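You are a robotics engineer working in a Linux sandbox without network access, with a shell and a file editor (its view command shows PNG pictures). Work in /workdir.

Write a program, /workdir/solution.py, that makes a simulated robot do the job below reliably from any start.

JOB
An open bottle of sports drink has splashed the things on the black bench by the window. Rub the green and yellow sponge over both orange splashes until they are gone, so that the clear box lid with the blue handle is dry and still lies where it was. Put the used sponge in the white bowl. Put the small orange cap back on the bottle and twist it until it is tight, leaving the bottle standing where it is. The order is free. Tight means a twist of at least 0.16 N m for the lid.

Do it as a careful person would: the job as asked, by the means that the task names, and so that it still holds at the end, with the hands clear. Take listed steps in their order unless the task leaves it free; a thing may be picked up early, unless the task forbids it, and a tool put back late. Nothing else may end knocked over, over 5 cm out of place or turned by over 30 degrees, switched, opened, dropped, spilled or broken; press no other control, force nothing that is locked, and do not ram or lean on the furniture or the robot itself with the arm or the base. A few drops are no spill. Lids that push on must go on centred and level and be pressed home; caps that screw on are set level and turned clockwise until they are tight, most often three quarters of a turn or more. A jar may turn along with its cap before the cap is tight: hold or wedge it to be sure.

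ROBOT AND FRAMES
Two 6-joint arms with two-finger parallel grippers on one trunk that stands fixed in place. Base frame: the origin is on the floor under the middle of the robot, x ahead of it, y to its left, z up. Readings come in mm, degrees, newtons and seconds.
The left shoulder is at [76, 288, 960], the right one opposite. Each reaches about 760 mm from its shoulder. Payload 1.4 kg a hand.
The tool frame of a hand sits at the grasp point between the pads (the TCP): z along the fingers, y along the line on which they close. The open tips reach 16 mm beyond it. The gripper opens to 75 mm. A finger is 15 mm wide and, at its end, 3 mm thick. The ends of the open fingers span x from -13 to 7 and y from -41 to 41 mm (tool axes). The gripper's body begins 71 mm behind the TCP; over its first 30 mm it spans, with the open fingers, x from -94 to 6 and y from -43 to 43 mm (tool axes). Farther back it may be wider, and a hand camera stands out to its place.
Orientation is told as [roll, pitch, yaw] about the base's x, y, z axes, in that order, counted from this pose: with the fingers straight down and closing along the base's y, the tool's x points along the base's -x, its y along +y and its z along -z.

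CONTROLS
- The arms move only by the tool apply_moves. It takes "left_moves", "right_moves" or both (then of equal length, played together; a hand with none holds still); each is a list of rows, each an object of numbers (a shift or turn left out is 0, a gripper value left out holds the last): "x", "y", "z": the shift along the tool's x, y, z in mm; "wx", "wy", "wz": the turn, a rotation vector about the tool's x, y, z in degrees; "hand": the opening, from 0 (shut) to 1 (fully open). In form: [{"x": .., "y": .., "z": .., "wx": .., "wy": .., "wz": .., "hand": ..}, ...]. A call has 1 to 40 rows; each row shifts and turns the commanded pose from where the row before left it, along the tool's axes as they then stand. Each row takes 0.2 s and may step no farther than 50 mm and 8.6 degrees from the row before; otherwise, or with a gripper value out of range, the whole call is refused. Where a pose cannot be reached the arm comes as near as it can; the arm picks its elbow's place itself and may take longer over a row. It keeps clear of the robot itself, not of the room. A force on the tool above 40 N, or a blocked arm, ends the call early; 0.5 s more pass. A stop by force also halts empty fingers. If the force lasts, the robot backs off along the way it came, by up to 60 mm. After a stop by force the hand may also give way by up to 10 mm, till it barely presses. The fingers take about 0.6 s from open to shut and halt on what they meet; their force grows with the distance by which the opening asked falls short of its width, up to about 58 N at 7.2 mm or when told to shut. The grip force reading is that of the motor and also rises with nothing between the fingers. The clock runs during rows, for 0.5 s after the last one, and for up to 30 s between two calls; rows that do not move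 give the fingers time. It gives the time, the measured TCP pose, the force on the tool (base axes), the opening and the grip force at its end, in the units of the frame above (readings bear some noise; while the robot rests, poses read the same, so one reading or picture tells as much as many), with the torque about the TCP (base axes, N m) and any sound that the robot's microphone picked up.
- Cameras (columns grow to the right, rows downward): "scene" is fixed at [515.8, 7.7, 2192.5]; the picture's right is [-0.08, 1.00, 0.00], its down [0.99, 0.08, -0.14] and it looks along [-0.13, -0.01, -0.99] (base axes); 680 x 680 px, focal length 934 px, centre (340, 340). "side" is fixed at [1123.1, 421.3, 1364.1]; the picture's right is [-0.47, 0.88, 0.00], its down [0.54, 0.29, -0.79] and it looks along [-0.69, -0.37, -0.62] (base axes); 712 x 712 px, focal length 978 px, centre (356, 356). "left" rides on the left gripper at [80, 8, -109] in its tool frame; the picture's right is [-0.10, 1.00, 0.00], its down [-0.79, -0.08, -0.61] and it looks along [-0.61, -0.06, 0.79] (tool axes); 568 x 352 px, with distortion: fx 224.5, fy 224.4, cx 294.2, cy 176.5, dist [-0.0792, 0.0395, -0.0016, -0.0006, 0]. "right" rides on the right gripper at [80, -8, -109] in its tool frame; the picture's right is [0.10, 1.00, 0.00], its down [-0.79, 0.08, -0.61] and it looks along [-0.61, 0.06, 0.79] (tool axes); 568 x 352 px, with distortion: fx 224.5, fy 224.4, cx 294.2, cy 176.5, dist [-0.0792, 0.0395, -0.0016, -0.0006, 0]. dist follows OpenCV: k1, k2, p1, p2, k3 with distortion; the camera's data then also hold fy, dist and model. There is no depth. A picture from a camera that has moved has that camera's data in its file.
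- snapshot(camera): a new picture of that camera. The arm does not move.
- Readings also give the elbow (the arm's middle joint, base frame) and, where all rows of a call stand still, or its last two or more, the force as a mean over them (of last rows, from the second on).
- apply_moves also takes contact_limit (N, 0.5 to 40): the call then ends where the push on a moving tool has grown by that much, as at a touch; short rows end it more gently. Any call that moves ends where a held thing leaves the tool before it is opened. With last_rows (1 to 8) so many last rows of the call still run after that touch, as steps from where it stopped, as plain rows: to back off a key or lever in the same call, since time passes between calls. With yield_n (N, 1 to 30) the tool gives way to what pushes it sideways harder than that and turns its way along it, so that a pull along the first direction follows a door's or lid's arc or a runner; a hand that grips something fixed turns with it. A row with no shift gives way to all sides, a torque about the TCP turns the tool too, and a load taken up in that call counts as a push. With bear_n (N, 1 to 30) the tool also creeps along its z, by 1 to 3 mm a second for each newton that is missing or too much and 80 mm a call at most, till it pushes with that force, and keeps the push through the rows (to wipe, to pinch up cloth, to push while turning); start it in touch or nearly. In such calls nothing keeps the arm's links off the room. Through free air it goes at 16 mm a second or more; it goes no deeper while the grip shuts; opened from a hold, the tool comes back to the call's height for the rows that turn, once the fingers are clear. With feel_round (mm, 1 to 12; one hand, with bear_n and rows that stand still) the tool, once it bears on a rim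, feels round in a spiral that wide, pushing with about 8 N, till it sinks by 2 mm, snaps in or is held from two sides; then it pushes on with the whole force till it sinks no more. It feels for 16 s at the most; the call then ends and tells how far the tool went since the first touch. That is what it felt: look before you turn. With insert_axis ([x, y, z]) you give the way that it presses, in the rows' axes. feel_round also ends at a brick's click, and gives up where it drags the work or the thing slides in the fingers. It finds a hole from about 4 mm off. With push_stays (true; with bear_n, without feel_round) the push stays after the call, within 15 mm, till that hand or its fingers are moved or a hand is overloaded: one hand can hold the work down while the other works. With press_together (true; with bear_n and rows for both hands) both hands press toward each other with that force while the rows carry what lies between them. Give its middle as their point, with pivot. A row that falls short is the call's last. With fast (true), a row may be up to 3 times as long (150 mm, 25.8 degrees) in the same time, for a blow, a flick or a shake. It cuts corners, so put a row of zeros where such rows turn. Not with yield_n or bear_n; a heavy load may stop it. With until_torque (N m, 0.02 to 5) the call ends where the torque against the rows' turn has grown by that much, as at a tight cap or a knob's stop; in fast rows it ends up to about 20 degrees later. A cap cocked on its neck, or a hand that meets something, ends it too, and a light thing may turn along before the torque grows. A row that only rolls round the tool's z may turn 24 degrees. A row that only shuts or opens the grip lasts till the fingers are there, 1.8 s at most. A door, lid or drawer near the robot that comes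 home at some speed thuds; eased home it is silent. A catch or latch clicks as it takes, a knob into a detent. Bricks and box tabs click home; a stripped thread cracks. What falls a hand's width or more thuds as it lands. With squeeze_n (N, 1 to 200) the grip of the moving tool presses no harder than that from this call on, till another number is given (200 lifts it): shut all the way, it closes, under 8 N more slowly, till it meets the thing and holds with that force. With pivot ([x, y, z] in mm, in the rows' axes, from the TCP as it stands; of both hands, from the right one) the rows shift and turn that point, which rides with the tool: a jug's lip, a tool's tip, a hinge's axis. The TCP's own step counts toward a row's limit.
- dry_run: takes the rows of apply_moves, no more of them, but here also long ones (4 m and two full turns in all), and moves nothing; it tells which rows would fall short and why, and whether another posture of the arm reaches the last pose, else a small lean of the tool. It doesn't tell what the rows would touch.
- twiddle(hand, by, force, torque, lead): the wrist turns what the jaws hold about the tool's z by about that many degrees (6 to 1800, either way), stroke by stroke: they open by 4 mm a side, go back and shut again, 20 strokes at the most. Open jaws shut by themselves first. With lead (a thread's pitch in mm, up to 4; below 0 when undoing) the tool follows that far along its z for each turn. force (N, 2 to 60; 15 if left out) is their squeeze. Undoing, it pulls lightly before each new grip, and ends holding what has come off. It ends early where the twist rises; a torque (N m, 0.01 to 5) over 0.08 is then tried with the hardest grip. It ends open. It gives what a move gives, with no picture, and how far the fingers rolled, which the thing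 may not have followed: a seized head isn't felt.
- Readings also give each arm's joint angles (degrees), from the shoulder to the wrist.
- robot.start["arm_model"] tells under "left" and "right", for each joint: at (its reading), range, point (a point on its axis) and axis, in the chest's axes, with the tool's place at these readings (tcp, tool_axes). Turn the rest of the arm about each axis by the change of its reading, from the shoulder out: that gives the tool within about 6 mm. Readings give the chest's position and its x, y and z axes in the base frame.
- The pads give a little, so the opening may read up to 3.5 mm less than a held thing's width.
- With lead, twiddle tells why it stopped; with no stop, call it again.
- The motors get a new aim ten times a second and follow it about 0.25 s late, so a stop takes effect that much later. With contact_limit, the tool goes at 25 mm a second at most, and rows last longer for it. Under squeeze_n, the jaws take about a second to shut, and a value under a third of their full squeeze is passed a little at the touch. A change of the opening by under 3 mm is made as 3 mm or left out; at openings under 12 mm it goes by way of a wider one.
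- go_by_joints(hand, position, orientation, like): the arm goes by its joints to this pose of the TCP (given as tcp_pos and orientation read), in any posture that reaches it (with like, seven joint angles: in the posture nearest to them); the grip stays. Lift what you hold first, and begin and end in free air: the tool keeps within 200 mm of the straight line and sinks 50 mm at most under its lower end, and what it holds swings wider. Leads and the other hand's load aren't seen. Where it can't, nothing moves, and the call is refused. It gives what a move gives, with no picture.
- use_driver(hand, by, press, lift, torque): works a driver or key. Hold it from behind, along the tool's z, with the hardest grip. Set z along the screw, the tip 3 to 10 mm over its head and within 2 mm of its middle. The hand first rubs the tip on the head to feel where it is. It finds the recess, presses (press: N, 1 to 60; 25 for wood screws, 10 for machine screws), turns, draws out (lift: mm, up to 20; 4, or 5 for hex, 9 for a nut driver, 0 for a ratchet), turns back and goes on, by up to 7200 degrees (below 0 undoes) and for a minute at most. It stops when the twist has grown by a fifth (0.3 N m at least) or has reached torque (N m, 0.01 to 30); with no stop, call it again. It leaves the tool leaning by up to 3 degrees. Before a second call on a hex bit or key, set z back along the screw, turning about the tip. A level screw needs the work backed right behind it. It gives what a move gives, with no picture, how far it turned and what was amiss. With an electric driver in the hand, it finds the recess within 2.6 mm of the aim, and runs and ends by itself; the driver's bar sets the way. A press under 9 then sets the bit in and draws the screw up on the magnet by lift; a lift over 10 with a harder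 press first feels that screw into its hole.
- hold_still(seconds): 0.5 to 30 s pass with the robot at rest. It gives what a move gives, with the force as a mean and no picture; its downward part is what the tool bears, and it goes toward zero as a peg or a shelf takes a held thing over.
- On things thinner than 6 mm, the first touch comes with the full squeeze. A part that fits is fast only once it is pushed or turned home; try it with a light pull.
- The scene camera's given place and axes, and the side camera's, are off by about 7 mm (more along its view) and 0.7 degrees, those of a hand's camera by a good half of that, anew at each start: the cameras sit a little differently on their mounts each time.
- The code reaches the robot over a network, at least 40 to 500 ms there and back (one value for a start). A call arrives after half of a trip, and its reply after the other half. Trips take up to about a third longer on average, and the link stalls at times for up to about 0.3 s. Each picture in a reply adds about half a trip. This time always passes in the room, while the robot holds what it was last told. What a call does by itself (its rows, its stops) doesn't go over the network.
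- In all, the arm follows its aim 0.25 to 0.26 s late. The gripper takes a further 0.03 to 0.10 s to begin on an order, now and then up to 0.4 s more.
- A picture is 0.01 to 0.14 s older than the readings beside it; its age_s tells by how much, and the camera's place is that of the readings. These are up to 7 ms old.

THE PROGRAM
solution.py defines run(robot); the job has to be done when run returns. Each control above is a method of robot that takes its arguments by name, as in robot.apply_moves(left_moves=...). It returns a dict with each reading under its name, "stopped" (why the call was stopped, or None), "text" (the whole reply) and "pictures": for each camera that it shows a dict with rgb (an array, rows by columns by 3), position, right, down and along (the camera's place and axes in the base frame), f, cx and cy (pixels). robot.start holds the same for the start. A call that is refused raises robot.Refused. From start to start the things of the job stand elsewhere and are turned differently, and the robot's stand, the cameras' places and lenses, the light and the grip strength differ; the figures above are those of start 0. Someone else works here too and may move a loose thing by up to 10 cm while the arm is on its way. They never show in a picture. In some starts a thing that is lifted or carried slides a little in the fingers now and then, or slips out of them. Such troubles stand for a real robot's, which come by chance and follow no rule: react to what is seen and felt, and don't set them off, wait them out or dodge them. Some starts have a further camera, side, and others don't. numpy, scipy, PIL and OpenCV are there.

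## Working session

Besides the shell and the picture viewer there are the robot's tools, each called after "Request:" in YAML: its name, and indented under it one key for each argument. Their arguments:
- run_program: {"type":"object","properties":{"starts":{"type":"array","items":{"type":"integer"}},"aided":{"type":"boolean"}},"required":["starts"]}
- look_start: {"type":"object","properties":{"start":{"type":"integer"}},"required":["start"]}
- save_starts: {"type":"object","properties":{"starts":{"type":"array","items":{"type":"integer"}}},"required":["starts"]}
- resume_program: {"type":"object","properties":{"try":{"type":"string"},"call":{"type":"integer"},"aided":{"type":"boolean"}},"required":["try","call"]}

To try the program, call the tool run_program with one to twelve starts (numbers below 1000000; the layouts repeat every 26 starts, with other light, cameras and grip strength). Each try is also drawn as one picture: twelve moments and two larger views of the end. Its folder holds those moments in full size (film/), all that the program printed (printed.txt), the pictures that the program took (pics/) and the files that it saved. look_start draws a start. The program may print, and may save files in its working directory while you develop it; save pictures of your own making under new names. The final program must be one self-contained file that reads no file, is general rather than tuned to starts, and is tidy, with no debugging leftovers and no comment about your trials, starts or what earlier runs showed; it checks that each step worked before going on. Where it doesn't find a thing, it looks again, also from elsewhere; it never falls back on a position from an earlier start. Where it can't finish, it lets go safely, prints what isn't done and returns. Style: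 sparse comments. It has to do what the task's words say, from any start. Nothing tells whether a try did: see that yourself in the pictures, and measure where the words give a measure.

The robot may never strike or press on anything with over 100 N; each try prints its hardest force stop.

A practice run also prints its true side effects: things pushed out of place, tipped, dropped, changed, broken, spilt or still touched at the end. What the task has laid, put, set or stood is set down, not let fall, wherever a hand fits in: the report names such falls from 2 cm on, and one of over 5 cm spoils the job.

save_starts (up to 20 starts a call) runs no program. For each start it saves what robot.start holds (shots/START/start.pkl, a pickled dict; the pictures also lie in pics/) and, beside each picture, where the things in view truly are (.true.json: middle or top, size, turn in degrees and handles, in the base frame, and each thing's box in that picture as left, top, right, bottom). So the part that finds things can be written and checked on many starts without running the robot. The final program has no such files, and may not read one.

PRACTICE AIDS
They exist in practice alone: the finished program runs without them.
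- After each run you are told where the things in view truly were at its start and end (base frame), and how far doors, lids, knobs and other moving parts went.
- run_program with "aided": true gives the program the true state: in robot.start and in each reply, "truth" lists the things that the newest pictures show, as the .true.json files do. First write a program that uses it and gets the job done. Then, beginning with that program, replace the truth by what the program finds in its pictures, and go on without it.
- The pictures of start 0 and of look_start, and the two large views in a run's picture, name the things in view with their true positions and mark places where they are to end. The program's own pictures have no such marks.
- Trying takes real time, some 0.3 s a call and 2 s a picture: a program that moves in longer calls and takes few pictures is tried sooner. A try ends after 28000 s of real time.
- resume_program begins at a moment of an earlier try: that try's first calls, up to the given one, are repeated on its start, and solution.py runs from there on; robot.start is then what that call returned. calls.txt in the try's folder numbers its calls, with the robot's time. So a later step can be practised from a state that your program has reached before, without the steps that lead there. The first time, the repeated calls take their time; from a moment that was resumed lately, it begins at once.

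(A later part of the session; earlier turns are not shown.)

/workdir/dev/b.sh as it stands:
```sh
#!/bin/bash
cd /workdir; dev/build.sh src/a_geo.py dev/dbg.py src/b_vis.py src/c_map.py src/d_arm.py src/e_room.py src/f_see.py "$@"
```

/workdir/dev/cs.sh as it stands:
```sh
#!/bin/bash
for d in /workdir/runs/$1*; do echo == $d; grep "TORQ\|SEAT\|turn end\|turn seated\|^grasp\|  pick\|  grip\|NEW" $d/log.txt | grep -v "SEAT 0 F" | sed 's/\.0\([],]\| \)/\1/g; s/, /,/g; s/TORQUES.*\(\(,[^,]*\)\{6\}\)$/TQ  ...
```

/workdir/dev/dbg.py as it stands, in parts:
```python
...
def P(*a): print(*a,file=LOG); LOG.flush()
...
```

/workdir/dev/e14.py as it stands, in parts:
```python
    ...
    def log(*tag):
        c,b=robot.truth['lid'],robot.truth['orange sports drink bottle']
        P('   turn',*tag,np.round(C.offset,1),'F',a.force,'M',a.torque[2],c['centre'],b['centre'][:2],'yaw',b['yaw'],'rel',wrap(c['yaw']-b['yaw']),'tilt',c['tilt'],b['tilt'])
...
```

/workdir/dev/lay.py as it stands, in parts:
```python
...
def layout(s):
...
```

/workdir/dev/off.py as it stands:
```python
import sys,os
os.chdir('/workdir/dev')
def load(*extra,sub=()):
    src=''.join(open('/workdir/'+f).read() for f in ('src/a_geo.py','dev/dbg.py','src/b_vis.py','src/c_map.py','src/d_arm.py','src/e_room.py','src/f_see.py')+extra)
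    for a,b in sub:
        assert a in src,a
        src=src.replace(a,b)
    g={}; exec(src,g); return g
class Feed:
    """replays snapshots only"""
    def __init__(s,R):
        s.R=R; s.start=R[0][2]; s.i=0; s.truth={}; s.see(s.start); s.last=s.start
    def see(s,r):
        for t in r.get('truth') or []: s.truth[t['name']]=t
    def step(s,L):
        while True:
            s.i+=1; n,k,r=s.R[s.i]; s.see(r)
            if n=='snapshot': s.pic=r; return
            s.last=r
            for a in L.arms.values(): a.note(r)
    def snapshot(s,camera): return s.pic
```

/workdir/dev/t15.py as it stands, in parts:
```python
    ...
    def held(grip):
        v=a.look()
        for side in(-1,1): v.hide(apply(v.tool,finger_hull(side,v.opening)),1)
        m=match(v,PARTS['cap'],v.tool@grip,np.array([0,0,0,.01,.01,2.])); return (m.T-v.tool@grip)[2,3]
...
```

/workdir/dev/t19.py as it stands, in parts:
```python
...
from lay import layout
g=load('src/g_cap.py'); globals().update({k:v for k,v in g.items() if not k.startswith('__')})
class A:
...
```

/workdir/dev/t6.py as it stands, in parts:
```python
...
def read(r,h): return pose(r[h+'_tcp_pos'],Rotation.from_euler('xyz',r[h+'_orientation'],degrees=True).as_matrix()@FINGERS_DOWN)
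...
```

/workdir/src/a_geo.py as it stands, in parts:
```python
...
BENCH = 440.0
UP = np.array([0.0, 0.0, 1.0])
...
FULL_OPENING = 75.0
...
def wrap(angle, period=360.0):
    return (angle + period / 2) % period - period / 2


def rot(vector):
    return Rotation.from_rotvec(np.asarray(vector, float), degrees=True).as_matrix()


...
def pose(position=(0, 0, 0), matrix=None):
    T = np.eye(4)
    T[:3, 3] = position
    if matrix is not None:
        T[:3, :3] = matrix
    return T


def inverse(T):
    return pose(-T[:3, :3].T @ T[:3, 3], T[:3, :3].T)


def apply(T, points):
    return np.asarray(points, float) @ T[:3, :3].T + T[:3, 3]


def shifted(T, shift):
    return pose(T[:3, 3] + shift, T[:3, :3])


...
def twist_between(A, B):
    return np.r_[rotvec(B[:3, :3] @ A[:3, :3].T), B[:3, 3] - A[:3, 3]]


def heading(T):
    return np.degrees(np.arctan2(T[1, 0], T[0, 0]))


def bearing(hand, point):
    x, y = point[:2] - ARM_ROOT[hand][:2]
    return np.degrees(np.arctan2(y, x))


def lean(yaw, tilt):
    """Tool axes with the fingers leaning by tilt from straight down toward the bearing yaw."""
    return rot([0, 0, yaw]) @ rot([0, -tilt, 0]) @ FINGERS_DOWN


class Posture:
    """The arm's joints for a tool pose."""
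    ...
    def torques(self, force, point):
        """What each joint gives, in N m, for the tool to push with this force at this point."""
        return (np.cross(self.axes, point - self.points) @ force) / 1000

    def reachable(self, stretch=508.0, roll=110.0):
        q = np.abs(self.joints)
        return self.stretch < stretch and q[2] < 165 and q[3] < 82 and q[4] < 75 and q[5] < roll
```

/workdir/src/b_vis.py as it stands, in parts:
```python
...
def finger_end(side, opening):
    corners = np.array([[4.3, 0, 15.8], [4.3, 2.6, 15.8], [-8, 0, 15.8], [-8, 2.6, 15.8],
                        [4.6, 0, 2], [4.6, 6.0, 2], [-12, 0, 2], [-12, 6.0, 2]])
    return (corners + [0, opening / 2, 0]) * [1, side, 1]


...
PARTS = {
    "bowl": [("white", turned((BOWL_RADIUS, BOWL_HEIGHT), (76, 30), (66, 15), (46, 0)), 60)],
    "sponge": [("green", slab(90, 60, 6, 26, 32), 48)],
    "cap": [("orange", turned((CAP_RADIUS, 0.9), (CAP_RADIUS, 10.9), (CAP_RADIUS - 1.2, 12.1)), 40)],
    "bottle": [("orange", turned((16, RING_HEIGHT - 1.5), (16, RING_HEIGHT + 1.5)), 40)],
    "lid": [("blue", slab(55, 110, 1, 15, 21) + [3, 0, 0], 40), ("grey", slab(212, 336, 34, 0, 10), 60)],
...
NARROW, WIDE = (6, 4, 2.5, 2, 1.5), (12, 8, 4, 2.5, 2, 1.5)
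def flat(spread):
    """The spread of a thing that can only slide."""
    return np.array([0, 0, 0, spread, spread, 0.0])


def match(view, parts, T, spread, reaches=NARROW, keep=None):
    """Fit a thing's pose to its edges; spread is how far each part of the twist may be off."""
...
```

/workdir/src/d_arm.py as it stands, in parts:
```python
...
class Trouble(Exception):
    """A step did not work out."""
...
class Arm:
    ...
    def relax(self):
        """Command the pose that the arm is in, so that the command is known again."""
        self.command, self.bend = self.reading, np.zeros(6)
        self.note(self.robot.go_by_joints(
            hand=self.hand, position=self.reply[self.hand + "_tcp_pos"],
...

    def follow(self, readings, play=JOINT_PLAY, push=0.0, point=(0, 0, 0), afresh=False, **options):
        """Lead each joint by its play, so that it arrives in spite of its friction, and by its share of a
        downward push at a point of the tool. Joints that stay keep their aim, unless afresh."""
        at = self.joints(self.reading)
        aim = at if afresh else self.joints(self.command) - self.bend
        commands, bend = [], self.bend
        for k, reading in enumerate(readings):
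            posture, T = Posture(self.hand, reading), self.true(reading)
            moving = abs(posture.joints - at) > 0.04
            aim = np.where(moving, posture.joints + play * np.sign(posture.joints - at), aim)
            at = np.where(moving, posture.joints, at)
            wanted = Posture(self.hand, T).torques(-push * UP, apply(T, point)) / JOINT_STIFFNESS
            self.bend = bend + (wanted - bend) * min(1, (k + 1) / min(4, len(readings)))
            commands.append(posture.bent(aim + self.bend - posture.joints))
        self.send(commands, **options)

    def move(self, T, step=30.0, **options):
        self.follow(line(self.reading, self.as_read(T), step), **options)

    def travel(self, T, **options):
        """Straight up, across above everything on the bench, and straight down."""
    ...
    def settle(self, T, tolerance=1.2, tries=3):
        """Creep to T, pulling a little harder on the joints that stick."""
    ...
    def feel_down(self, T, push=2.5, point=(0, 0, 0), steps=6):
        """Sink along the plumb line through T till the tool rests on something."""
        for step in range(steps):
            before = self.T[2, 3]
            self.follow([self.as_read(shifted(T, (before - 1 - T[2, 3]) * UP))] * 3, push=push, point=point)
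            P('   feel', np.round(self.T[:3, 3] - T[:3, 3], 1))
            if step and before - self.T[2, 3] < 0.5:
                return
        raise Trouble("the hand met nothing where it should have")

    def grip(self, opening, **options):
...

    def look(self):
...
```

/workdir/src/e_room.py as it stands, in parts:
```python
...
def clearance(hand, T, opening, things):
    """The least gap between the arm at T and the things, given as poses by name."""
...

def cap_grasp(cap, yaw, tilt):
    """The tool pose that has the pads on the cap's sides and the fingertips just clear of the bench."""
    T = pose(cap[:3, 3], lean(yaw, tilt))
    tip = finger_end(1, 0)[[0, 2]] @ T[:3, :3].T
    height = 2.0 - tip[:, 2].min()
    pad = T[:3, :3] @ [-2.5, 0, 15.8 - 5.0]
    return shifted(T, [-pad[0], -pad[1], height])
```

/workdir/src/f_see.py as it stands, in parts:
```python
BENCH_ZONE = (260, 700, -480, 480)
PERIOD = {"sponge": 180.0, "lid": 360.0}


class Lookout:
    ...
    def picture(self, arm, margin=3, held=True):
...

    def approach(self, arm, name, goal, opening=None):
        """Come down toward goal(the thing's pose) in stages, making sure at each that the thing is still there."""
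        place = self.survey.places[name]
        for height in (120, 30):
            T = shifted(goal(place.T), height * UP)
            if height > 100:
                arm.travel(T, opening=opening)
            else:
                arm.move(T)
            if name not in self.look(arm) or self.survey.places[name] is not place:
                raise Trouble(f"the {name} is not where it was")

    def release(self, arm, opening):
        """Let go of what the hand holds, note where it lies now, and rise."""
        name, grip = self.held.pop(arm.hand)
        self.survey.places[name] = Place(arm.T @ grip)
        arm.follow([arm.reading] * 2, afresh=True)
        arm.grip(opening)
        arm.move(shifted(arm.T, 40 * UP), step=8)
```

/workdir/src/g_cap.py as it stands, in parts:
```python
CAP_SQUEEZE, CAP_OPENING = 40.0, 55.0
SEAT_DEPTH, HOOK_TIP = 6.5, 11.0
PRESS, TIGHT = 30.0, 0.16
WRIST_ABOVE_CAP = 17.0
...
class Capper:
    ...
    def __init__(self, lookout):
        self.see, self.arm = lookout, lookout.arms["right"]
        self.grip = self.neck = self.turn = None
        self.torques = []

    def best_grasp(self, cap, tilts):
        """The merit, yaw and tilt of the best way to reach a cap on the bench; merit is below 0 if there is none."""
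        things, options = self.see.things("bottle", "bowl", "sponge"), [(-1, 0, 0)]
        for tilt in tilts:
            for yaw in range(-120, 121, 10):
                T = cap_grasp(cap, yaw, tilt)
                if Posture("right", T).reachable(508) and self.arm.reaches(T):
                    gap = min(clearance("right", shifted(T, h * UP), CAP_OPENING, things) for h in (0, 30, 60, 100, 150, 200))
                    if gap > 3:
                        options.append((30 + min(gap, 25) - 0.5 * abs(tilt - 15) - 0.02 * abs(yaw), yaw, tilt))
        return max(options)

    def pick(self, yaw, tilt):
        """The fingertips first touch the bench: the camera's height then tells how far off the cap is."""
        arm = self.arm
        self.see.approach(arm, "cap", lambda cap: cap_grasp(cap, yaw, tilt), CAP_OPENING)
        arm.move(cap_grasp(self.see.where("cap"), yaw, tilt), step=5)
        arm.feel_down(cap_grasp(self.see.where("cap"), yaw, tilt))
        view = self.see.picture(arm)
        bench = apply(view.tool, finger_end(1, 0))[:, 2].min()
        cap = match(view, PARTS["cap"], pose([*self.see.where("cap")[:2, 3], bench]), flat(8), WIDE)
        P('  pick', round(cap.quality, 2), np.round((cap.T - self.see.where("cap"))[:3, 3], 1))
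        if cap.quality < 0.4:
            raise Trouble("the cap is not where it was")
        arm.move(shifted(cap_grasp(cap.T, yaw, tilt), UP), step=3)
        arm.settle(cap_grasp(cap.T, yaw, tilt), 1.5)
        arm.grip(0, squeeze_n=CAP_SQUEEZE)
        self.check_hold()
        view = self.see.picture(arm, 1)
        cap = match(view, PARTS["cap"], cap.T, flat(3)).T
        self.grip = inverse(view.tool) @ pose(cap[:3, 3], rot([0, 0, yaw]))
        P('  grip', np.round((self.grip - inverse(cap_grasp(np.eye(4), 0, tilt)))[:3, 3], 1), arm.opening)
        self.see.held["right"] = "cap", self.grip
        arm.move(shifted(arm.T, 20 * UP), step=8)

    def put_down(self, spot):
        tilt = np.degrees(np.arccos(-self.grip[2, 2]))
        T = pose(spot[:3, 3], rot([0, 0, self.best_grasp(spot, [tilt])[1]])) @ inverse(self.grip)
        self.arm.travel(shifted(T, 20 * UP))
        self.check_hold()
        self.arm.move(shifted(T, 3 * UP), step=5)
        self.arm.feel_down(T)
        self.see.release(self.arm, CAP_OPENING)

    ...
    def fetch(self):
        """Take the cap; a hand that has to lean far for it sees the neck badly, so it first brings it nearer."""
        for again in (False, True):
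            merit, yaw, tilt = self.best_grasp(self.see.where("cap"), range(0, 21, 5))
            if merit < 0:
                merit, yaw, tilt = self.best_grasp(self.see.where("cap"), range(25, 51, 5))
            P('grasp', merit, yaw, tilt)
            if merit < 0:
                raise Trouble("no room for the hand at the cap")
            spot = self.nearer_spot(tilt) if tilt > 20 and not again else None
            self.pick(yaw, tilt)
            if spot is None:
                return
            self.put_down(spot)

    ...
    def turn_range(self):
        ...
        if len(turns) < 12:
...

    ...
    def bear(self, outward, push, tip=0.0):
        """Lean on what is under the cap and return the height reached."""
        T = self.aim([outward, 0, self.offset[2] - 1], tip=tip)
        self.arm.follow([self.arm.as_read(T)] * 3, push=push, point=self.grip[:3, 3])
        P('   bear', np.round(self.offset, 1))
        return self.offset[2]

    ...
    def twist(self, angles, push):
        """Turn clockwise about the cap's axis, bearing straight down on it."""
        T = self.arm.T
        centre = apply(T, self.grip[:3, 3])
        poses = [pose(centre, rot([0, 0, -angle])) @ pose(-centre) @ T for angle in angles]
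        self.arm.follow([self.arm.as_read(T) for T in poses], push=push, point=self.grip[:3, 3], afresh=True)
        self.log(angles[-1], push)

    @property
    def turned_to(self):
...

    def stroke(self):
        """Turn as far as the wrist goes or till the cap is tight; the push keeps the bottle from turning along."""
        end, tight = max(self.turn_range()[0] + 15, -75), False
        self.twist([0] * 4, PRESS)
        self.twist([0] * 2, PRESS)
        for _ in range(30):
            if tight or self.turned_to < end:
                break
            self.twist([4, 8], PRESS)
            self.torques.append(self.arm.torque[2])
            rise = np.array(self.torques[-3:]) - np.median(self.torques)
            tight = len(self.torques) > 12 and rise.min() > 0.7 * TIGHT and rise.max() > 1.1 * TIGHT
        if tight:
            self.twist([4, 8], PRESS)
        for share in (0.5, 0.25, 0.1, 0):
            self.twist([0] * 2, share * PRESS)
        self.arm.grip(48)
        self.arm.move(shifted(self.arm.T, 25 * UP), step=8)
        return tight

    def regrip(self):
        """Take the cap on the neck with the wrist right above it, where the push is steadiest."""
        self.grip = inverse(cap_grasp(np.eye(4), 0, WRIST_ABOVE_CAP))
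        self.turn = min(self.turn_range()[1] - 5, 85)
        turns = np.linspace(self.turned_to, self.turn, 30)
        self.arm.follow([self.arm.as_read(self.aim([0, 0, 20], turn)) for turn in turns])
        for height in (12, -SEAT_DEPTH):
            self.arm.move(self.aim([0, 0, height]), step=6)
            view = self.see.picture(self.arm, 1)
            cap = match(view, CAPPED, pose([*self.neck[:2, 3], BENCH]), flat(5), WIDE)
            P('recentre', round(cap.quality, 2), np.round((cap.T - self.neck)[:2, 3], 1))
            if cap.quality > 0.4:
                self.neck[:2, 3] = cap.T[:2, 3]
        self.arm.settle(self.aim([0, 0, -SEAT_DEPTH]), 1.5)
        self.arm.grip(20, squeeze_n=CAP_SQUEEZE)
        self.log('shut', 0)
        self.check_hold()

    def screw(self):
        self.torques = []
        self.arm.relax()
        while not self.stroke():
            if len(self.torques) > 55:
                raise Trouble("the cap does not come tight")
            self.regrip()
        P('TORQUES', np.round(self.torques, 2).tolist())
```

```bash
cd /workdir; for s in 3 29; do echo == $s; grep "   turn\|recentre" runs/023_start$s/log.txt | cut -c8-150 | sed 's/\.0\([],]\| \)/\1/g; s/, /,/g; s/  */ /g' | sed -n '28,75p' | grep -v "^ 0 \(15\|7.5\|3\) "; done
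python - <<'E'
import sys; sys.path.insert(0,'dev')
import pickle
f=open('/workdir/runs/023_start31/rec.pkl','rb'); n=0; last=None
while True:
    try: name,k,r=pickle.load(f)
    except EOFError: break
    for t in r.get('truth') or []:
        if t['name']=='plastic bowl' and t['centre']!=last: last=t['centre']; print(n,name,r.get('time'),last,r.get('right_tcp_pos'))
    n+=1
E
```

```text
== 3
 0 0 [-0.4 -0.2 -8.8] F [ 5.1 0.9 -1.5] M -0.01 [502,-316,651] [502,-316] yaw -161 rel 128 tilt 0 0
e 0.88 [ 0.2 -0.4]
e 0.69 [0.1 0.2]
 shut 0 [ 0.7 -0. -6.1] F [-3.1 -0.2 3.2] M 0.03 [503,-316,651] [502,-316] yaw -161 rel 129 tilt 0 0
 0 30 [ -9.4 -1.3 -11.3] F [-2.6 0.7 28.5] M 0.1 [502,-316,651] [502,-316] yaw -161 rel 128 tilt 0 0
 0 30 [-10. -1. -11.6] F [-1.6 0.1 32.2] M 0.14 [502,-316,651] [502,-316] yaw -161 rel 128 tilt 0 0
 8 30 [-10.2 -1.7 -11. ] F [ 1.3 -0.4 29. ] M 0.14 [502,-316,651] [502,-316] yaw -161 rel 121 tilt 0 0
 8 30 [-10.6 -1.2 -11.2] F [ 2. -0.6 27.9] M 0.18 [502,-316,651] [502,-316] yaw -161 rel 113 tilt 0 0
 8 30 [-11. -0.5 -11.2] F [ 2.2 -1.1 28.6] M 0.21 [502,-316,651] [502,-316] yaw -161 rel 106 tilt 0 0
 8 30 [-12.6 -0.6 -12. ] F [-0.9 0.8 28.1] M 0.17 [502,-316,651] [502,-316] yaw -161 rel 98 tilt 0 0
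 8 30 [-13.3 0.4 -12. ] F [ 0.4 0.3 27.8] M 0.12 [502,-316,651] [502,-316] yaw -161 rel 91 tilt 0 0
 8 30 [-13.4 0.5 -12.1] F [ 1.1 -0.7 27.6] M 0.16 [502,-316,651] [502,-316] yaw -161 rel 83 tilt 0 0
 8 30 [-13.9 1. -12.3] F [ 2.6 -0.8 27.8] M 0.14 [502,-316,651] [502,-316] yaw -161 rel 76 tilt 0 0
 8 30 [-14.4 0.8 -12.8] F [-0.8 -0.3 28.3] M 0.1 [502,-316,650] [502,-316] yaw -161 rel 68 tilt 0 0
 8 30 [-14.6 1. -13. ] F [-1.7 0. 27.7] M 0.14 [502,-316,650] [502,-316] yaw -161 rel 61 tilt 0 0
 8 30 [-14.6 -0.4 -13. ] F [-0.4 0.2 26.5] M 0 [502,-316,650] [502,-316] yaw -161 rel 53 tilt 0 0
 8 30 [-15. -0.1 -13.2] F [ 0.2 0.3 30. ] M 0.15 [502,-317,650] [502,-316] yaw -161 rel 46 tilt 0 0
 8 30 [-15. 1.4 -13.4] F [-2.9 -0.3 30.3] M 0.21 [502,-316,650] [502,-316] yaw -161 rel 39 tilt 0 0
 8 30 [-14.7 2.3 -13.9] F [-4. -2. 34.] M 0.26 [503,-316,650] [502,-316] yaw -161 rel 33 tilt 0 0
 8 30 [-14.6 2.3 -13.7] F [-3.5 -1.6 33.8] M 0.22 [503,-316,650] [503,-316] yaw -163 rel 29 tilt 0 0
 8 30 [-14.1 3.1 -13.9] F [-5.4 0. 32.8] M 0.33 [503,-315,650] [503,-315] yaw -167 rel 27 tilt 0 0
 8 30 [-13.6 3.6 -13.8] F [-4.2 0.1 32.5] M 0.24 [503,-314,650] [503,-314] yaw -169 rel 23 tilt 0 0
 8 30 [-12.9 5.6 -13.5] F [ 0.4 -1.1 31.9] M 0.25 [504,-313,650] [504,-313] yaw -173 rel 21 tilt 0 0
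 8 30 [-12.6 7.4 -13.8] F [-3.4 -1.9 32.2] M 0.28 [504,-311,650] [504,-311] yaw -178 rel 20 tilt 0 0
 8 30 [-11.4 7.7 -13.8] F [-1.6 -0.8 32.4] M 0.2 [505,-310,650] [505,-310] yaw 176 rel 20 tilt 0 0
 8 30 [-10.1 9.1 -14. ] F [ 0. 0.4 31.9] M 0.19 [506,-308,650] [505,-308] yaw 170 rel 20 tilt 0 0
 8 30 [ -9. 10.6 -14.1] F [-3.9 -1.1 33.1] M 0.23 [506,-307,650] [506,-307] yaw 165 rel 20 tilt 0 0
 8 30 [ -7.1 11.8 -14.1] F [-2.5 -0.1 32. ] M 0.19 [507,-305,650] [507,-305] yaw 159 rel 20 tilt 0 0
 8 30 [ -6.1 13. -13.9] F [-4.1 -0.2 33.9] M 0.28 [508,-304,650] [508,-304] yaw 154 rel 20 tilt 0 0
 8 30 [ -5.1 14.8 -14. ] F [-3.4 -1.5 32.3] M 0.34 [509,-303,650] [509,-303] yaw 148 rel 20 tilt 0 0
 0 0 [ 5.8 15.5 -8.2] F [ 2.5 -0.1 -1. ] M -0.01 [508,-303,650] [509,-303] yaw 148 rel 20 tilt 0 0
e 0.74 [ 6.9 13.7]
e 0.56 [-0.5 0.6]
 shut 0 [-2.7 0.3 -6.9] F [ 0.2 0.7 -0.4] M -0.01 [505,-303,650] [504,-303] yaw 148 rel 20 tilt 0 0
 0 30 [-14.1 -1.9 -12.4] F [-1.6 0.9 27.9] M 0.1 [504,-303,650] [504,-303] yaw 148 rel 20 tilt 0 0
 0 30 [-14.6 -2.2 -12.7] F [ 0.4 0.8 28.9] M 0.13 [504,-303,650] [504,-303] yaw 148 rel 20 tilt 0 0
 8 30 [-15.7 -2.6 -12.8] F [-1.9 -1.1 29.9] M 0.46 [503,-303,650] [503,-303] yaw 143 rel 20 tilt 0 0
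 8 30 [-16.3 -3.2 -12.7] F [ 0.7 0. 29.6] M 0.5 [503,-303,650] [503,-303] yaw 137 rel 20 tilt 0 0
 0 0 [-6.7 -2.2 -7.4] F [-2.2 0.5 -0.1] M -0.02 [502,-303,650] [502,-303] yaw 137 rel 20 tilt 0 0
 end [-8.4 -2. 15. ] F [ 3.9 -0.8 -3. ] M -0.02 [503,-303,650] [503,-303] yaw 137 rel 20 tilt 0 0
== 29
 0 0 [-1.8 -1.3 -9.9] F [ 3.2 -0.3 -0.7] M -0.09 [496,-316,651] [496,-316] yaw -160 rel 128 tilt 0 0
e 1 [-1.5 -0.9]
e 0.92 [0.2 0.8]
 shut 0 [-0.7 -0.1 -7.1] F [-2.6 0. 1.5] M -0.04 [496,-316,651] [496,-316] yaw -160 rel 128 tilt 0 0
 0 30 [ -9. 0.1 -10.8] F [ 0.2 -0.8 28.3] M 0.09 [496,-316,651] [496,-316] yaw -160 rel 128 tilt 0 0
 0 30 [-10.6 0.2 -12.5] F [-1.4 -0.7 29.7] M 0.17 [496,-316,651] [496,-316] yaw -160 rel 128 tilt 0 0
 8 30 [-10.4 -1.3 -11.8] F [ 0.6 1.1 27.8] M 0.18 [496,-316,651] [496,-316] yaw -160 rel 120 tilt 0 0
 8 30 [-10.9 -0.7 -12.2] F [-1.1 0.6 26.9] M 0.16 [496,-316,651] [496,-316] yaw -160 rel 112 tilt 0 0
 8 30 [-11.3 -0.5 -12.2] F [ 1.3 -1.1 27.8] M 0.15 [496,-316,651] [496,-316] yaw -160 rel 105 tilt 0 0
 8 30 [-12.6 -0.5 -13.1] F [ 0.2 -1.3 28.3] M 0.16 [496,-316,651] [496,-316] yaw -160 rel 97 tilt 0 0
 8 30 [-13. 0.1 -12.9] F [ 2.2 -0.4 27.7] M 0.14 [496,-316,651] [496,-316] yaw -160 rel 89 tilt 0 0
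 8 30 [-13.3 0.2 -13.4] F [ 0.8 -0.5 26.9] M 0.17 [496,-316,651] [496,-316] yaw -160 rel 81 tilt 0 0
 8 30 [-13.6 -0.1 -13.9] F [ 1.4 -0.2 27.2] M 0.15 [496,-316,650] [496,-316] yaw -160 rel 74 tilt 0 0
 8 30 [-13.8 -0.1 -14.1] F [-0.1 -0.6 27. ] M 0.16 [496,-316,650] [496,-316] yaw -161 rel 67 tilt 0 0
 8 30 [-14. -0.2 -14.4] F [ 1.2 0.2 27.7] M 0.06 [496,-316,650] [496,-316] yaw -161 rel 60 tilt 0 0
 8 30 [-14. -0.2 -14.5] F [ 0.7 -0.7 28. ] M 0.13 [496,-316,650] [496,-316] yaw -161 rel 52 tilt 0 0
 8 30 [-14.1 -0.1 -14.7] F [-1.8 -1. 29.7] M 0.2 [496,-316,650] [496,-316] yaw -161 rel 45 tilt 0 0
 8 30 [-14.1 -0.2 -15. ] F [-3.7 -0.3 32.9] M 0.17 [496,-316,650] [496,-316] yaw -161 rel 38 tilt 0 0
 8 30 [-14.2 -0.1 -15.2] F [-1.9 -0.5 32.1] M 0.23 [496,-316,650] [496,-316] yaw -161 rel 32 tilt 0 0
 8 30 [-14.1 0.2 -15.2] F [-4.3 -0.5 33.5] M 0.27 [497,-316,650] [496,-316] yaw -162 rel 28 tilt 0 0
 8 30 [-13.8 0.6 -15.4] F [-3.1 -0.6 32.8] M 0.28 [497,-315,650] [497,-315] yaw -164 rel 24 tilt 0 0
 8 30 [-13.2 1.1 -15.6] F [-3.5 -0.6 32.6] M 0.29 [497,-314,650] [497,-314] yaw -168 rel 22 tilt 0 0
 8 30 [-13.1 1.9 -15.8] F [-3.7 -1.2 31.9] M 0.29 [498,-313,650] [498,-313] yaw -173 rel 22 tilt 0 0
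 8 30 [-12.1 3.3 -15.5] F [-1.3 -1.5 31.9] M 0.28 [498,-312,650] [498,-312] yaw -179 rel 22 tilt 0 0
 8 30 [-11.1 3.8 -16.1] F [-3.1 -1.2 33.5] M 0.27 [499,-311,650] [499,-311] yaw 176 rel 22 tilt 0 0
 8 30 [-10.1 4.6 -16.4] F [ 0.8 -0.4 30.6] M 0.27 [499,-310,650] [499,-310] yaw 172 rel 22 tilt 0 0
 8 30 [ -9.2 5.5 -16.7] F [-2.9 -0.3 32. ] M 0.3 [500,-309,650] [500,-309] yaw 168 rel 22 tilt 0 0
 8 30 [ -8.2 6.7 -16.8] F [ 0.8 -0.7 31.5] M 0.31 [500,-308,650] [500,-308] yaw 162 rel 23 tilt 0 0
 8 30 [ -7.6 7.4 -17.1] F [-2. -1. 31.3] M 0.25 [500,-307,650] [500,-307] yaw 157 rel 23 tilt 0 0
 8 30 [ -6.8 7.6 -18.5] F [-3.3 -1.1 31.3] M 0.29 [501,-306,650] [501,-306] yaw 155 rel 22 tilt 0 0
 0 0 [ 3.5 9. -12.8] F [-0.3 0.3 0.1] M -0.01 [500,-306,650] [501,-306] yaw 154 rel 23 tilt 0 0
e 0.94 [3.8 8.3]
e 0.71 [0.3 1.5]
 shut 0 [ 0.5 -0.6 -5.6] F [3.4 0.2 0.3] M 0.03 [501,-307,650] [501,-307] yaw 154 rel 23 tilt 0 0
 0 30 [ -9.2 -2.8 -11.3] F [-1.6 0.3 28.6] M 0.06 [501,-306,650] [501,-307] yaw 154 rel 23 tilt 0 0
 0 30 [ -9.6 -2.6 -11.5] F [ 0. -0.4 30.5] M 0.17 [501,-306,650] [501,-307] yaw 154 rel 23 tilt 0 0
 8 30 [-10. -3.6 -12.6] F [ 0.9 -0.8 27.9] M 0.37 [501,-306,650] [501,-306] yaw 153 rel 23 tilt 0 0
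 8 30 [ -9.8 -2.2 -12.7] F [ 0.5 -0.4 27.6] M 0.44 [501,-305,650] [501,-305] yaw 148 rel 23 tilt 0 0
 8 30 [-11.2 -1.1 -13.3] F [-0.3 -1.2 27.8] M 0.44 [501,-305,650] [501,-305] yaw 143 rel 23 tilt 0 0
 0 0 [-2.1 1.8 -8. ] F [ 1.9 -0.1 1.4] M 0.02 [499,-304,650] [500,-304] yaw 143 rel 23 tilt 1 0
 end [-3.5 2.3 14.8] F [ 4. 0.1 -2.6] M 0.01 [501,-305,650] [501,-305] yaw 143 rel 23 tilt 0 0
0 start 0.0 [489.0, -27.0, 463.0] [370.6, -134.9, 857.6]
20 apply_moves 48.0 [444.0, -55.0, 463.0] [527.4, -159.4, 484.1]
```

```bash
cd /workdir; python - <<'E'
s=open('src/g_cap.py').read()
old=s[s.index("    def stroke(self"):s.index("    def regrip(self")]
new='''    def stroke(self):
        """Turn as far as the wrist goes or till the cap resists; the push keeps the bottle from turning along.
        Returns the angle turned, and the twist if the cap resisted from the first."""
        start, end = self.turned_to, max(self.turn_range()[0] + 15, -75)
        self.twist([0] * 4, PRESS)
        idle = np.mean([self.twist([0] * 2, PRESS) for _ in range(2)])
        felt = [idle + WRIST_DRAG] * 8
        while self.turned_to > end and len(felt) < 38:
            felt.append(self.twist([4, 8], PRESS))
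            at_once = len(felt) == 10 and min(felt[-2:]) > felt[0] + TIGHT + 0.05
            if at_once or len(felt) > 10 and np.mean(felt[-3:]) > np.median(felt[-11:-3]) + 0.085:
                break
        P('TORQUES', round(idle, 2), np.round(felt[8:], 2).tolist())
        angle = start - self.turned_to
        for share in (0.5, 0.25, 0.1, 0):
            self.twist([0] * 2, share * PRESS)
        self.arm.grip(48)
        self.arm.move(shifted(self.arm.T, 25 * UP), step=8)
        return angle, np.mean(felt[-2:]) - felt[0] if len(felt) < 13 else 0.0

'''
s=s.replace(old,new)
old=s[s.index("    def screw(self"):]
new='''    def screw(self):
        self.arm.relax()
        total = 0.0
        for _ in range(6):
            angle, twist = self.stroke()
            total += angle
            if twist > TIGHT and total > 180:
                return
            if total > 600:
                break
            self.regrip()
        raise Trouble("the cap does not come tight")
'''
s=s.replace(old,new)
s=s.replace("        self.log(angles[-1], push)\n","        self.log(angles[-1], push)\n        return self.arm.torque[2]\n")
s=s.replace("PRESS, TIGHT = 30.0, 0.16","PRESS, TIGHT, WRIST_DRAG = 30.0, 0.16, 0.08").replace("        self.torques = []\n","")
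s=s.replace('"""Turn clockwise about the cap\'s axis, bearing straight down on it."""','"""Turn clockwise about the cap\'s axis, bearing straight down on it; returns the torque read."""')
open('src/g_cap.py','w').write(s)
E
sed -i 's/; s\/TORQUES.*TQ \\1\///' dev/cs.sh; sed -i 's/cut -c1-150/cut -c1-170/' dev/cs.sh; cat dev/cs.sh; dev/b.sh src/g_cap.py dev/e14.py
```

```text
#!/bin/bash
for d in /workdir/runs/$1*; do echo == $d; grep "TORQ\|SEAT\|turn end\|turn seated\|^grasp\|  pick\|  grip\|NEW" $d/log.txt | grep -v "SEAT 0 F" | sed 's/\.0\([],]\| \)/\1/g; s/, /,/g' | cut -c1-170 | tail -n +6; done
1110 solution.py
```

Request:
run_program:
  starts: [55,42,59]
  aided: true

```text
start 55: the program ran to its end; ended at 241 s after 169 calls; force stops 0; side effects: none; picture: runs/024_start55/film.png
truly, at the start (base frame, mm): sponge middle [448.0, 71.0, 456.0]; plastic bowl middle [451.0, -83.0, 463.0], turned 1.0 degrees; orange sports drink bottle middle [503.0, -317.0, 546.0], turned -159.0 degrees; bench box carry handle middle [533.0, 330.0, 458.0], turned to -0.0 degrees (shut 0.0, open 92.0)
truly, at the end (base frame, mm): sponge middle [448.0, 71.0, 456.0]; plastic bowl middle [451.0, -83.0, 463.0], turned 1.0 degrees; orange sports drink bottle middle [502.0, -317.0, 546.0], turned -168.0 degrees; lid middle [502.0, -317.0, 650.0], turned -147.0 degrees; bench box carry handle middle [533.0, 330.0, 458.0], turned to -0.0 degrees (shut 0.0, open 92.0); box lid middle [520.0, 330.0, 447.0], turned 90.0 degrees
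truly, parts that move: bench box carry handle turns from 0 (shut) to 92 (open) degrees: -0 at the start, -0 to -0 on the way, -0 at the end; bench box right latch turns from 0 (shut) to 150 (open) degrees: 148 at the start, 148 to 148 on the way, 148 at the end

start 42: the program ran to its end; ended at 234 s after 165 calls; force stops 0; side effects: none; picture: runs/024_start42/film.png
truly, at the start (base frame, mm): sponge middle [395.0, 55.0, 456.0]; plastic bowl middle [435.0, -116.0, 463.0], turned 12.0 degrees; orange sports drink bottle middle [437.0, -364.0, 546.0], turned -129.0 degrees; lid middle [530.0, -250.0, 447.0], turned 90.0 degrees
truly, at the end (base frame, mm): sponge middle [395.0, 55.0, 456.0]; plastic bowl middle [509.0, -123.0, 463.0], turned 10.0 degrees; orange sports drink bottle middle [429.0, -364.0, 546.0], turned -147.0 degrees; lid middle [429.0, -364.0, 650.0], turned -128.0 degrees; bench box carry handle middle [483.0, 280.0, 458.0], turned to -0.0 degrees (shut 0.0, open 92.0); box lid middle [470.0, 280.0, 447.0], turned 90.0 degrees
truly, parts that move: bench box carry handle turns from 0 (shut) to 92 (open) degrees: -0 at the start, -0 to -0 on the way, -0 at the end

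start 59: the program ran to its end; ended at 184 s after 130 calls; force stops 0; side effects: none; picture: runs/024_start59/film.png
truly, at the start (base frame, mm): sponge middle [384.0, 141.0, 456.0]; plastic bowl middle [420.0, -10.0, 463.0], turned 90.0 degrees; orange sports drink bottle middle [365.0, -169.0, 546.0], turned -76.0 degrees; lid middle [480.0, -150.0, 447.0], turned 90.0 degrees
truly, at the end (base frame, mm): sponge middle [384.0, 141.0, 456.0]; plastic bowl middle [420.0, -10.0, 463.0], turned 90.0 degrees; orange sports drink bottle middle [359.0, -175.0, 546.0], turned -95.0 degrees; lid middle [359.0, -175.0, 650.0], turned -43.0 degrees; bench box carry handle middle [433.0, 380.0, 458.0], turned to -0.0 degrees (shut 0.0, open 92.0); box lid middle [420.0, 380.0, 447.0], turned 90.0 degrees
truly, parts that move: bench box carry handle turns from 0 (shut) to 92 (open) degrees: -0 at the start, -0 to -0 on the way, -0 at the end
```

```bash
cd /workdir; dev/cs.sh 024
```

```text
== /workdir/runs/024_start42
grasp 55 0 15
  pick 0.75 [ 0.4  1.7 -3.1]
  grip [-3.6 -0.1  0.9] 30.8
SEAT 1 False [ 1.2  0.4 -0. ]
SEAT 2 False [ 2.4  0.3 -0. ]
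SEAT 3 True [-0.7  0.1 -6.5]
   turn seated [-0.7  0.1 -6.5] F [-0.9  0.   7.6] M -0.01 [432,-363,653] [433,-363] yaw -128 rel -78 tilt 1 0
TORQUES -0.03 [0.07,0.08,0.12,0.05,0.08,0.1,0.06,0.07,0.1,0.07,0.08,0.12,0.11,0.12,0.09,0.11,0.11,0.08,0.13,0.06,0.06,0.09]
TORQUES 0.02 [0.09,0.08,0.07,0.04,0.13,0.02,0.03,0.08,0.11,0.04,0.18,0.19,0.26]
TORQUES -0 [0.24,0.3,0.29]
   turn end [-6.4  1.2 15.1] F [ 1.6 -0.5 -2.5] M 0.04 [429,-364,650] [429,-364] yaw -147 rel 19 tilt 0 0
== /workdir/runs/024_start55
grasp 44.8 10 35
  pick 0.9 [ 4.4  1.8 -5. ]
  grip [-2.4 -0.2  1.1] 30.4
grasp 54.4 30 15
  pick 0.85 [0.2 0.1 1.6]
  grip [-1.  -0.1 -0. ] 30.6
SEAT 1 True [ 0.1 -0.2 -6.5]
   turn seated [ 0.1 -0.2 -6.5] F [-0.4  0.   6.1] M 0.05 [501,-316,653] [501,-316] yaw -159 rel -69 tilt 0 0
TORQUES 0.06 [0.17,0.22,0.12,0.14,0.2,0.17,0.14,0.11,0.13,0.12,0.13,0.08,0.11,0.02,0.01,0,0.02,0,0.01,0,-0.04,-0.02]
TORQUES 0.16 [0.2,0.16,0.17,0.15,0.16,0.12,0.14,0.18,0.11,0.13,0.2,0.27,0.26]
TORQUES 0.13 [0.37,0.54,0.5]
   turn end [-6.7  0.  15. ] F [ 2.1 -0.1 -2.5] M -0.01 [502,-317,650] [502,-317] yaw -168 rel 21 tilt 0 0
== /workdir/runs/024_start59
grasp 54.2 -40 15
  pick 0.82 [ 0.5 -0.7 -2.3]
  grip [-0.9 -0.3  0.5] 30.4
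SEAT 0 True [ 0.1  0.2 -6.5]
   turn seated [ 0.1  0.2 -6.5] F [-3.2 -1.4  7.3] M 0.03 [366,-168,653] [365,-169] yaw -76 rel -45 tilt 1 1
TORQUES -0.06 [0.09,0.1,0.06,0.1,0.11,0.08,0.1,0.05,0.07,0.11,0.08,0.12,0.08,0.03,0.08,0.09,0.09,0.13,0.14,0.11,0.1,0.12]
TORQUES 0 [0.08,0.08,0.08,0.07,0.05,0.1,0.07,0.08,0.1,0.09,0.15,0.23,0.25]
TORQUES 0.04 [0.26,0.31,0.29]
   turn end [-6.5 -2.3 16. ] F [ 2.4  0.9 -2.6] M -0.02 [359,-175,650] [359,-175] yaw -95 rel 52 tilt 0 0
```

```bash
cd /workdir; python - <<'E'
import re
s=open('src/d_arm.py').read()
s=s.replace('''push=0.0, point=(0, 0, 0), afresh=False''','''force=(0, 0, 0), point=(0, 0, 0), afresh=False''')
s=s.replace('''by its share of a
        downward push at a point of the tool.''','''by its share of a
        force to be exerted at a point of the tool.''')
s=s.replace("torques(-push * UP, apply(T, point))","torques(force, apply(T, point))")
s=s.replace("* 3, push=push, point=point)","* 3, force=-push * UP, point=point)")
open('src/d_arm.py','w').write(s)

s=open('src/e_room.py').read()
old=s[s.index("def cap_grasp"):]
new='''def straddle(thing, yaw, tilt, clear=2.0):
    """The tool pose that has the pads beside a thing's middle and the fingertips just clear of the bench."""
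    R = lean(yaw, tilt)
    pad = R @ [-2.5, 0, 10.8]
    return pose(thing[:3, 3] + [-pad[0], -pad[1], clear - (finger_end(1, 0) @ R[2]).min()], R)


def room_above(hand, T, opening, things):
    """The least gap for the arm on its way down to T."""
    return min(clearance(hand, shifted(T, height * UP), opening, things) for height in (0, 30, 60, 100, 150, 200))


'''
open('src/e_room.py','w').write(s.replace(old,new))

s=open('src/f_see.py').read()
old=s[s.index("    def approach(self"):s.index("    def release(self")]
new='''    def approach(self, arm, goal, name, opening=None):
        """Come down toward goal(the thing's pose) in stages, making sure at each that nothing has been moved."""
        before = dict(self.survey.places)
        for height in (100, 30):
            T = shifted(goal(self.where(name)), height * UP)
            if height > 50:
                arm.travel(T, opening=opening)
            else:
                arm.move(T)
            seen = self.look(arm, *before)
            if self.survey.places != before or height < 50 and name not in seen:
                raise Trouble("things are not where they were")

    def pick(self, arm, name, yaw, tilt, opening, squeeze, clear=2.0, along=0.0):
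        """The fingertips first touch the bench: the camera's height then tells how far off the thing is."""
        def facing(thing):
            turn = heading(thing) + wrap(yaw - heading(thing) + 90, 180) - 90 if False else yaw
            if name in PERIOD:
                turn = yaw + wrap(heading(thing) - yaw, PERIOD[name])
            return pose(thing[:3, 3], rot([0, 0, turn]))

        def goal(thing, clear=clear):
            return straddle(facing(thing) @ pose([along, 0, 0]), heading(facing(thing)), tilt, clear)

        self.approach(arm, goal, name, opening)
        thing = self.where(name)
        arm.move(goal(thing, 2.0), step=5)
        arm.feel_down(goal(thing, 2.0))
        view = self.picture(arm)
        bench = apply(view.tool, finger_end(1, 0))[:, 2].min()
        spread = flat(8) + [0, 0, 3 * (name in PERIOD), 0, 0, 0]
        sight = match(view, PARTS[name], shifted(thing, (bench - BENCH) * UP), spread, WIDE)
        P('  pick', round(sight.quality, 2), np.round(twist_between(thing, sight.T), 1))
        if sight.quality < 0.4:
            raise Trouble(f"the {name} is not where it was")
        arm.move(goal(sight.T, clear + 1), step=3)
        arm.settle(goal(sight.T), 1.5)
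        arm.grip(0, squeeze_n=squeeze)
        view = self.picture(arm, 1)
        self.held[arm.hand] = name, inverse(view.tool) @ facing(match(view, PARTS[name], sight.T, spread * 0.4).T)
        P('  grip', np.round((self.held[arm.hand][1] - inverse(goal(sight.T)) @ sight.T)[:3, 3], 1), arm.opening)
        self.check_hold(arm)
        arm.move(shifted(arm.T, 20 * UP), step=8)
        return self.held[arm.hand][1]

    def check_hold(self, arm):
        name = self.held[arm.hand][0]
        if not HELD_WIDTH[name][0] < arm.opening < HELD_WIDTH[name][1]:
            del self.held[arm.hand]
            raise Trouble(f"the {name} is not in the fingers")

'''.replace("            turn = heading(thing) + wrap(yaw - heading(thing) + 90, 180) - 90 if False else yaw\n            if name in PERIOD:\n                turn = yaw + wrap(heading(thing) - yaw, PERIOD[name])\n","            turn = yaw + (wrap(heading(thing) - yaw, PERIOD[name]) if name in PERIOD else 0)\n")
s=s.replace(old,new).replace('PERIOD = {"sponge": 180.0, "lid": 360.0}\n','PERIOD = {"sponge": 180.0, "lid": 360.0}\nHELD_WIDTH = {"cap": (27, 34), "sponge": (25, 68)}\n')
open('src/f_see.py','w').write(s)

s=open('src/g_cap.py').read()
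old=s[s.index("    def pick(self"):s.index("    def put_down(self")]
s=s.replace(old,'')
s=s.replace("self.pick(yaw, tilt)",'self.grip = self.see.pick(self.arm, "cap", yaw, tilt, CAP_OPENING, CAP_SQUEEZE)')
s=s.replace("cap_grasp(","straddle(")
s=s.replace('min(clearance("right", shifted(T, h * UP), CAP_OPENING, things) for h in (0, 30, 60, 100, 150, 200))','room_above("right", T, CAP_OPENING, things)')
s=s.replace("push=push, point=self.grip[:3, 3]","force=-push * UP, point=self.grip[:3, 3]")
s=s.replace("def stroke(self):","def stroke(self, push):")
a,b=s.index("    def stroke(self"),s.index("    def regrip(self")
s=s[:a]+s[a:b].replace("PRESS","push")+s[b:]
s=s.replace('''        total = 0.0
        for _ in range(6):
            angle, twist = self.stroke()
''','''        total = 0.0
        for _ in range(6):
            angle, twist = self.stroke(PRESS + 3 * (total > 230))
''')
open('src/g_cap.py','w').write(s)
E
cat > src/h_wipe.py <<'E'
SPONGE_SQUEEZE, TIPS_ABOVE_SOLE = 15.0, 11.0
LID_FACE, LANE = 10.0, 108.0


class Wiper:
    """Wipes the lid with the left hand and brings the sponge to the bowl."""

    def __init__(self, lookout):
        self.see, self.arm = lookout, lookout.arms["left"]

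    def grasps(self, arm, sponge):
        """Rows of merit, yaw, tilt, place along the sponge, and the sponge's pose in the tool."""
        things = self.see.things("bottle", "bowl", "lid")
        for yaw in heading(sponge) + np.array([0, 180]):
            frame = pose(sponge[:3, 3], rot([0, 0, yaw]))
            for tilt in range(0, 46, 5):
                for along in (0, -12):
                    T = straddle(frame @ pose([along, 0, 0]), yaw, tilt, TIPS_ABOVE_SOLE)
                    if arm.reaches(shifted(T, -TIPS_ABOVE_SOLE * UP), 505):
                        gap = room_above(arm.hand, shifted(T, -TIPS_ABOVE_SOLE * UP), FULL_OPENING, things)
                        if gap > 2:
                            yield min(gap, 15) - 0.3 * abs(tilt - 15) + 0.3 * along, yaw, tilt, along, inverse(T) @ frame

    def into_bowl(self, arm, grip):
        """The sponge's pose in the bowl's frame that the arm reaches best, or None."""
        bowl, things = self.see.where("bowl"), self.see.things("bottle", "lid")
        toward = bearing(arm.hand, bowl[:3, 3])
        for short in (0, 6, 12):
            for swing in sorted(range(-90, 91, 15), key=abs):
                spot = pose(bowl[:3, 3], rot([0, 0, toward])) @ pose([-short, 0, 4], rot([0, 0, swing]))
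                T = spot @ inverse(grip)
                if arm.reaches(T, 505) and room_above(arm.hand, T, FULL_OPENING, things) > 5:
                    return inverse(bowl) @ spot

    def lane(self, x, y):
        """The sponge's pose on the lid, pointing away from the robot."""
        lid = self.see.where("lid")
        return pose(apply(lid, [x, y, LID_FACE]), rot([0, 0, wrap(heading(lid), 180)]))
E
cat > dev/t20.py <<'E'
from off import *
import numpy as np,time
from lay import layout
g=load('src/g_cap.py','src/h_wipe.py'); globals().update({k:v for k,v in g.items() if not k.startswith('__')})
class A:
    def __init__(s,h): s.hand=h
    def reaches(s,T,st=500): return Posture(s.hand,T).reachable(st)
class L:
    def __init__(s,T): s.T=T; s.arms={h:A(h) for h in('left','right')}
    def things(s,*n): return {k:s.T[k] for k in n if k in s.T}
    def where(s,n): return s.T[n]
for s in range(26):
    T=layout(s); l=L(T); W=Wiper(l); t=time.time(); a=l.arms['left']
    G=[x for x in W.grasps(a,T['sponge']) if all(a.reaches(W.lane(u,-108)@inverse(x[4])) for u in(-50,50))]
    B=[x for x in G if W.into_bowl(a,x[4]) is not None]
    f=lambda G:np.round(max(G,key=lambda x:x[0])[:4]).astype(int) if G else None
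    R=[x for x in W.grasps(l.arms['right'],T['sponge'])]
    print(s,T['sponge'][:2,3],T['bowl'][:2,3],f(G),f(B),B and np.round(W.into_bowl(a,max(B,key=lambda x:x[0])[4])[:2,3]),'right',f(R),'%.1fs'%(time.time()-t))
E
cd dev; python t20.py
```

```text
0 [398. 100.] [446. -58.] [15 10 15  0] [12 10 25  0] [-4.  4.] right [ 9 10 35  0] 0.1s
1 [452.  90.] [448. -61.] [15  6 15  0] [12  6 25  0] [-4.  4.] right None 0.1s
2 [447. 146.] [441. -18.] [ 15 -16  15   0] [ 15 -16  15   0] [-9.  8.] right None 0.1s
3 [448.  71.] [451. -83.] [12 45 25  0] [ 8 45 30  0] [-4.  4.] right [ 1 45 35  0] 0.1s
4 [538.  97.] [498. -68.] [ 10 -14  30   0] [  5 -14  40   0] [-5.  4.] right None 0.1s
5 [491. 133.] [489. -27.] [ 15 -64  15   0] [ 10 -64  30   0] [0. 0.] right None 0.1s
6 [553. 101.] [513. -65.] [ 9  8 35  0] [ 8  8 40  0] [-9.  8.] right None 0.1s
7 [384. 141.] [420. -10.] [15 27 15  0] [15 27 15  0] [0. 0.] right [ 6 27 40  0] 0.1s
8 [473. 145.] [476. -17.] [15 35 15  0] [12 35 25  0] [0. 0.] right None 0.1s
9 [439.  28.] [ 452. -124.] [15  8 15  0] [ 8  8 40  0] [-8.  9.] right [12  8 25  0] 0.1s
10 [427. 144.] [470. -10.] [ 15 -22  15   0] [ 14 -22  20   0] [-10.   7.] right None 0.1s
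11 [510.  99.] [478. -50.] [14 -1 20  0] [10 -1 30  0] [-5.  4.] right None 0.1s
12 [470.  50.] [ 477. -106.] [ 12 -90  25   0] [  5 -90  35 -12] [-9.  8.] right None 0.1s
13 [490.  57.] [ 411. -113.] [ 8 -6 20  0] [ 4 -6 30  0] [0. 0.] right None 0.1s
14 [563. 111.] [448. -39.] [ 0  0 35  0] [ 0  0 35  0] [0. 0.] right None 0.0s
15 [482. 151.] [494.  -2.] [15 14 15  0] [12 14 25  0] [-5.  3.] right None 0.1s
16 [395.  55.] [ 435. -116.] [11 16 15  0] [ 7 16 35  0] [-4.  4.] right [10 16 20  0] 0.1s
17 [491.  99.] [388. -64.] [15 -3 15  0] [15 -3 15  0] [-4.  4.] right None 0.1s
18 [392.  75.] [537. -63.] [ 15 -74  15   0] None [] right None 0.1s
19 [492.  99.] [394. -59.] [ 12 -86  25   0] [ 12 -86  25   0] [0. 0.] right None 0.1s
20 [488.  95.] [519. -69.] [ 12 -14  25   0] [  5 -14  45   0] [-9.  8.] right None 0.1s
21 [548. 141.] [470. -10.] [ 12 -35  25   0] [ 12 -35  25   0] [0. 0.] right None 0.1s
22 [440. 142.] [458.  -6.] [15  7 15  0] [13  7 20  0] [0. 0.] right None 0.1s
23 [372. 144.] [467. -28.] [ 15 -32  15   0] [ 12 -32  25   0] [0. 0.] right None 0.1s
24 [474.  90.] [420. -60.] [15 -9 15  0] [14 -9 20  0] [-4.  4.] right None 0.1s
25 [342.  92.] [437. -69.] [15 -8 15  0] [12 -8 25  0] [-4.  4.] right [10 -8 30  0] 0.1s
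```

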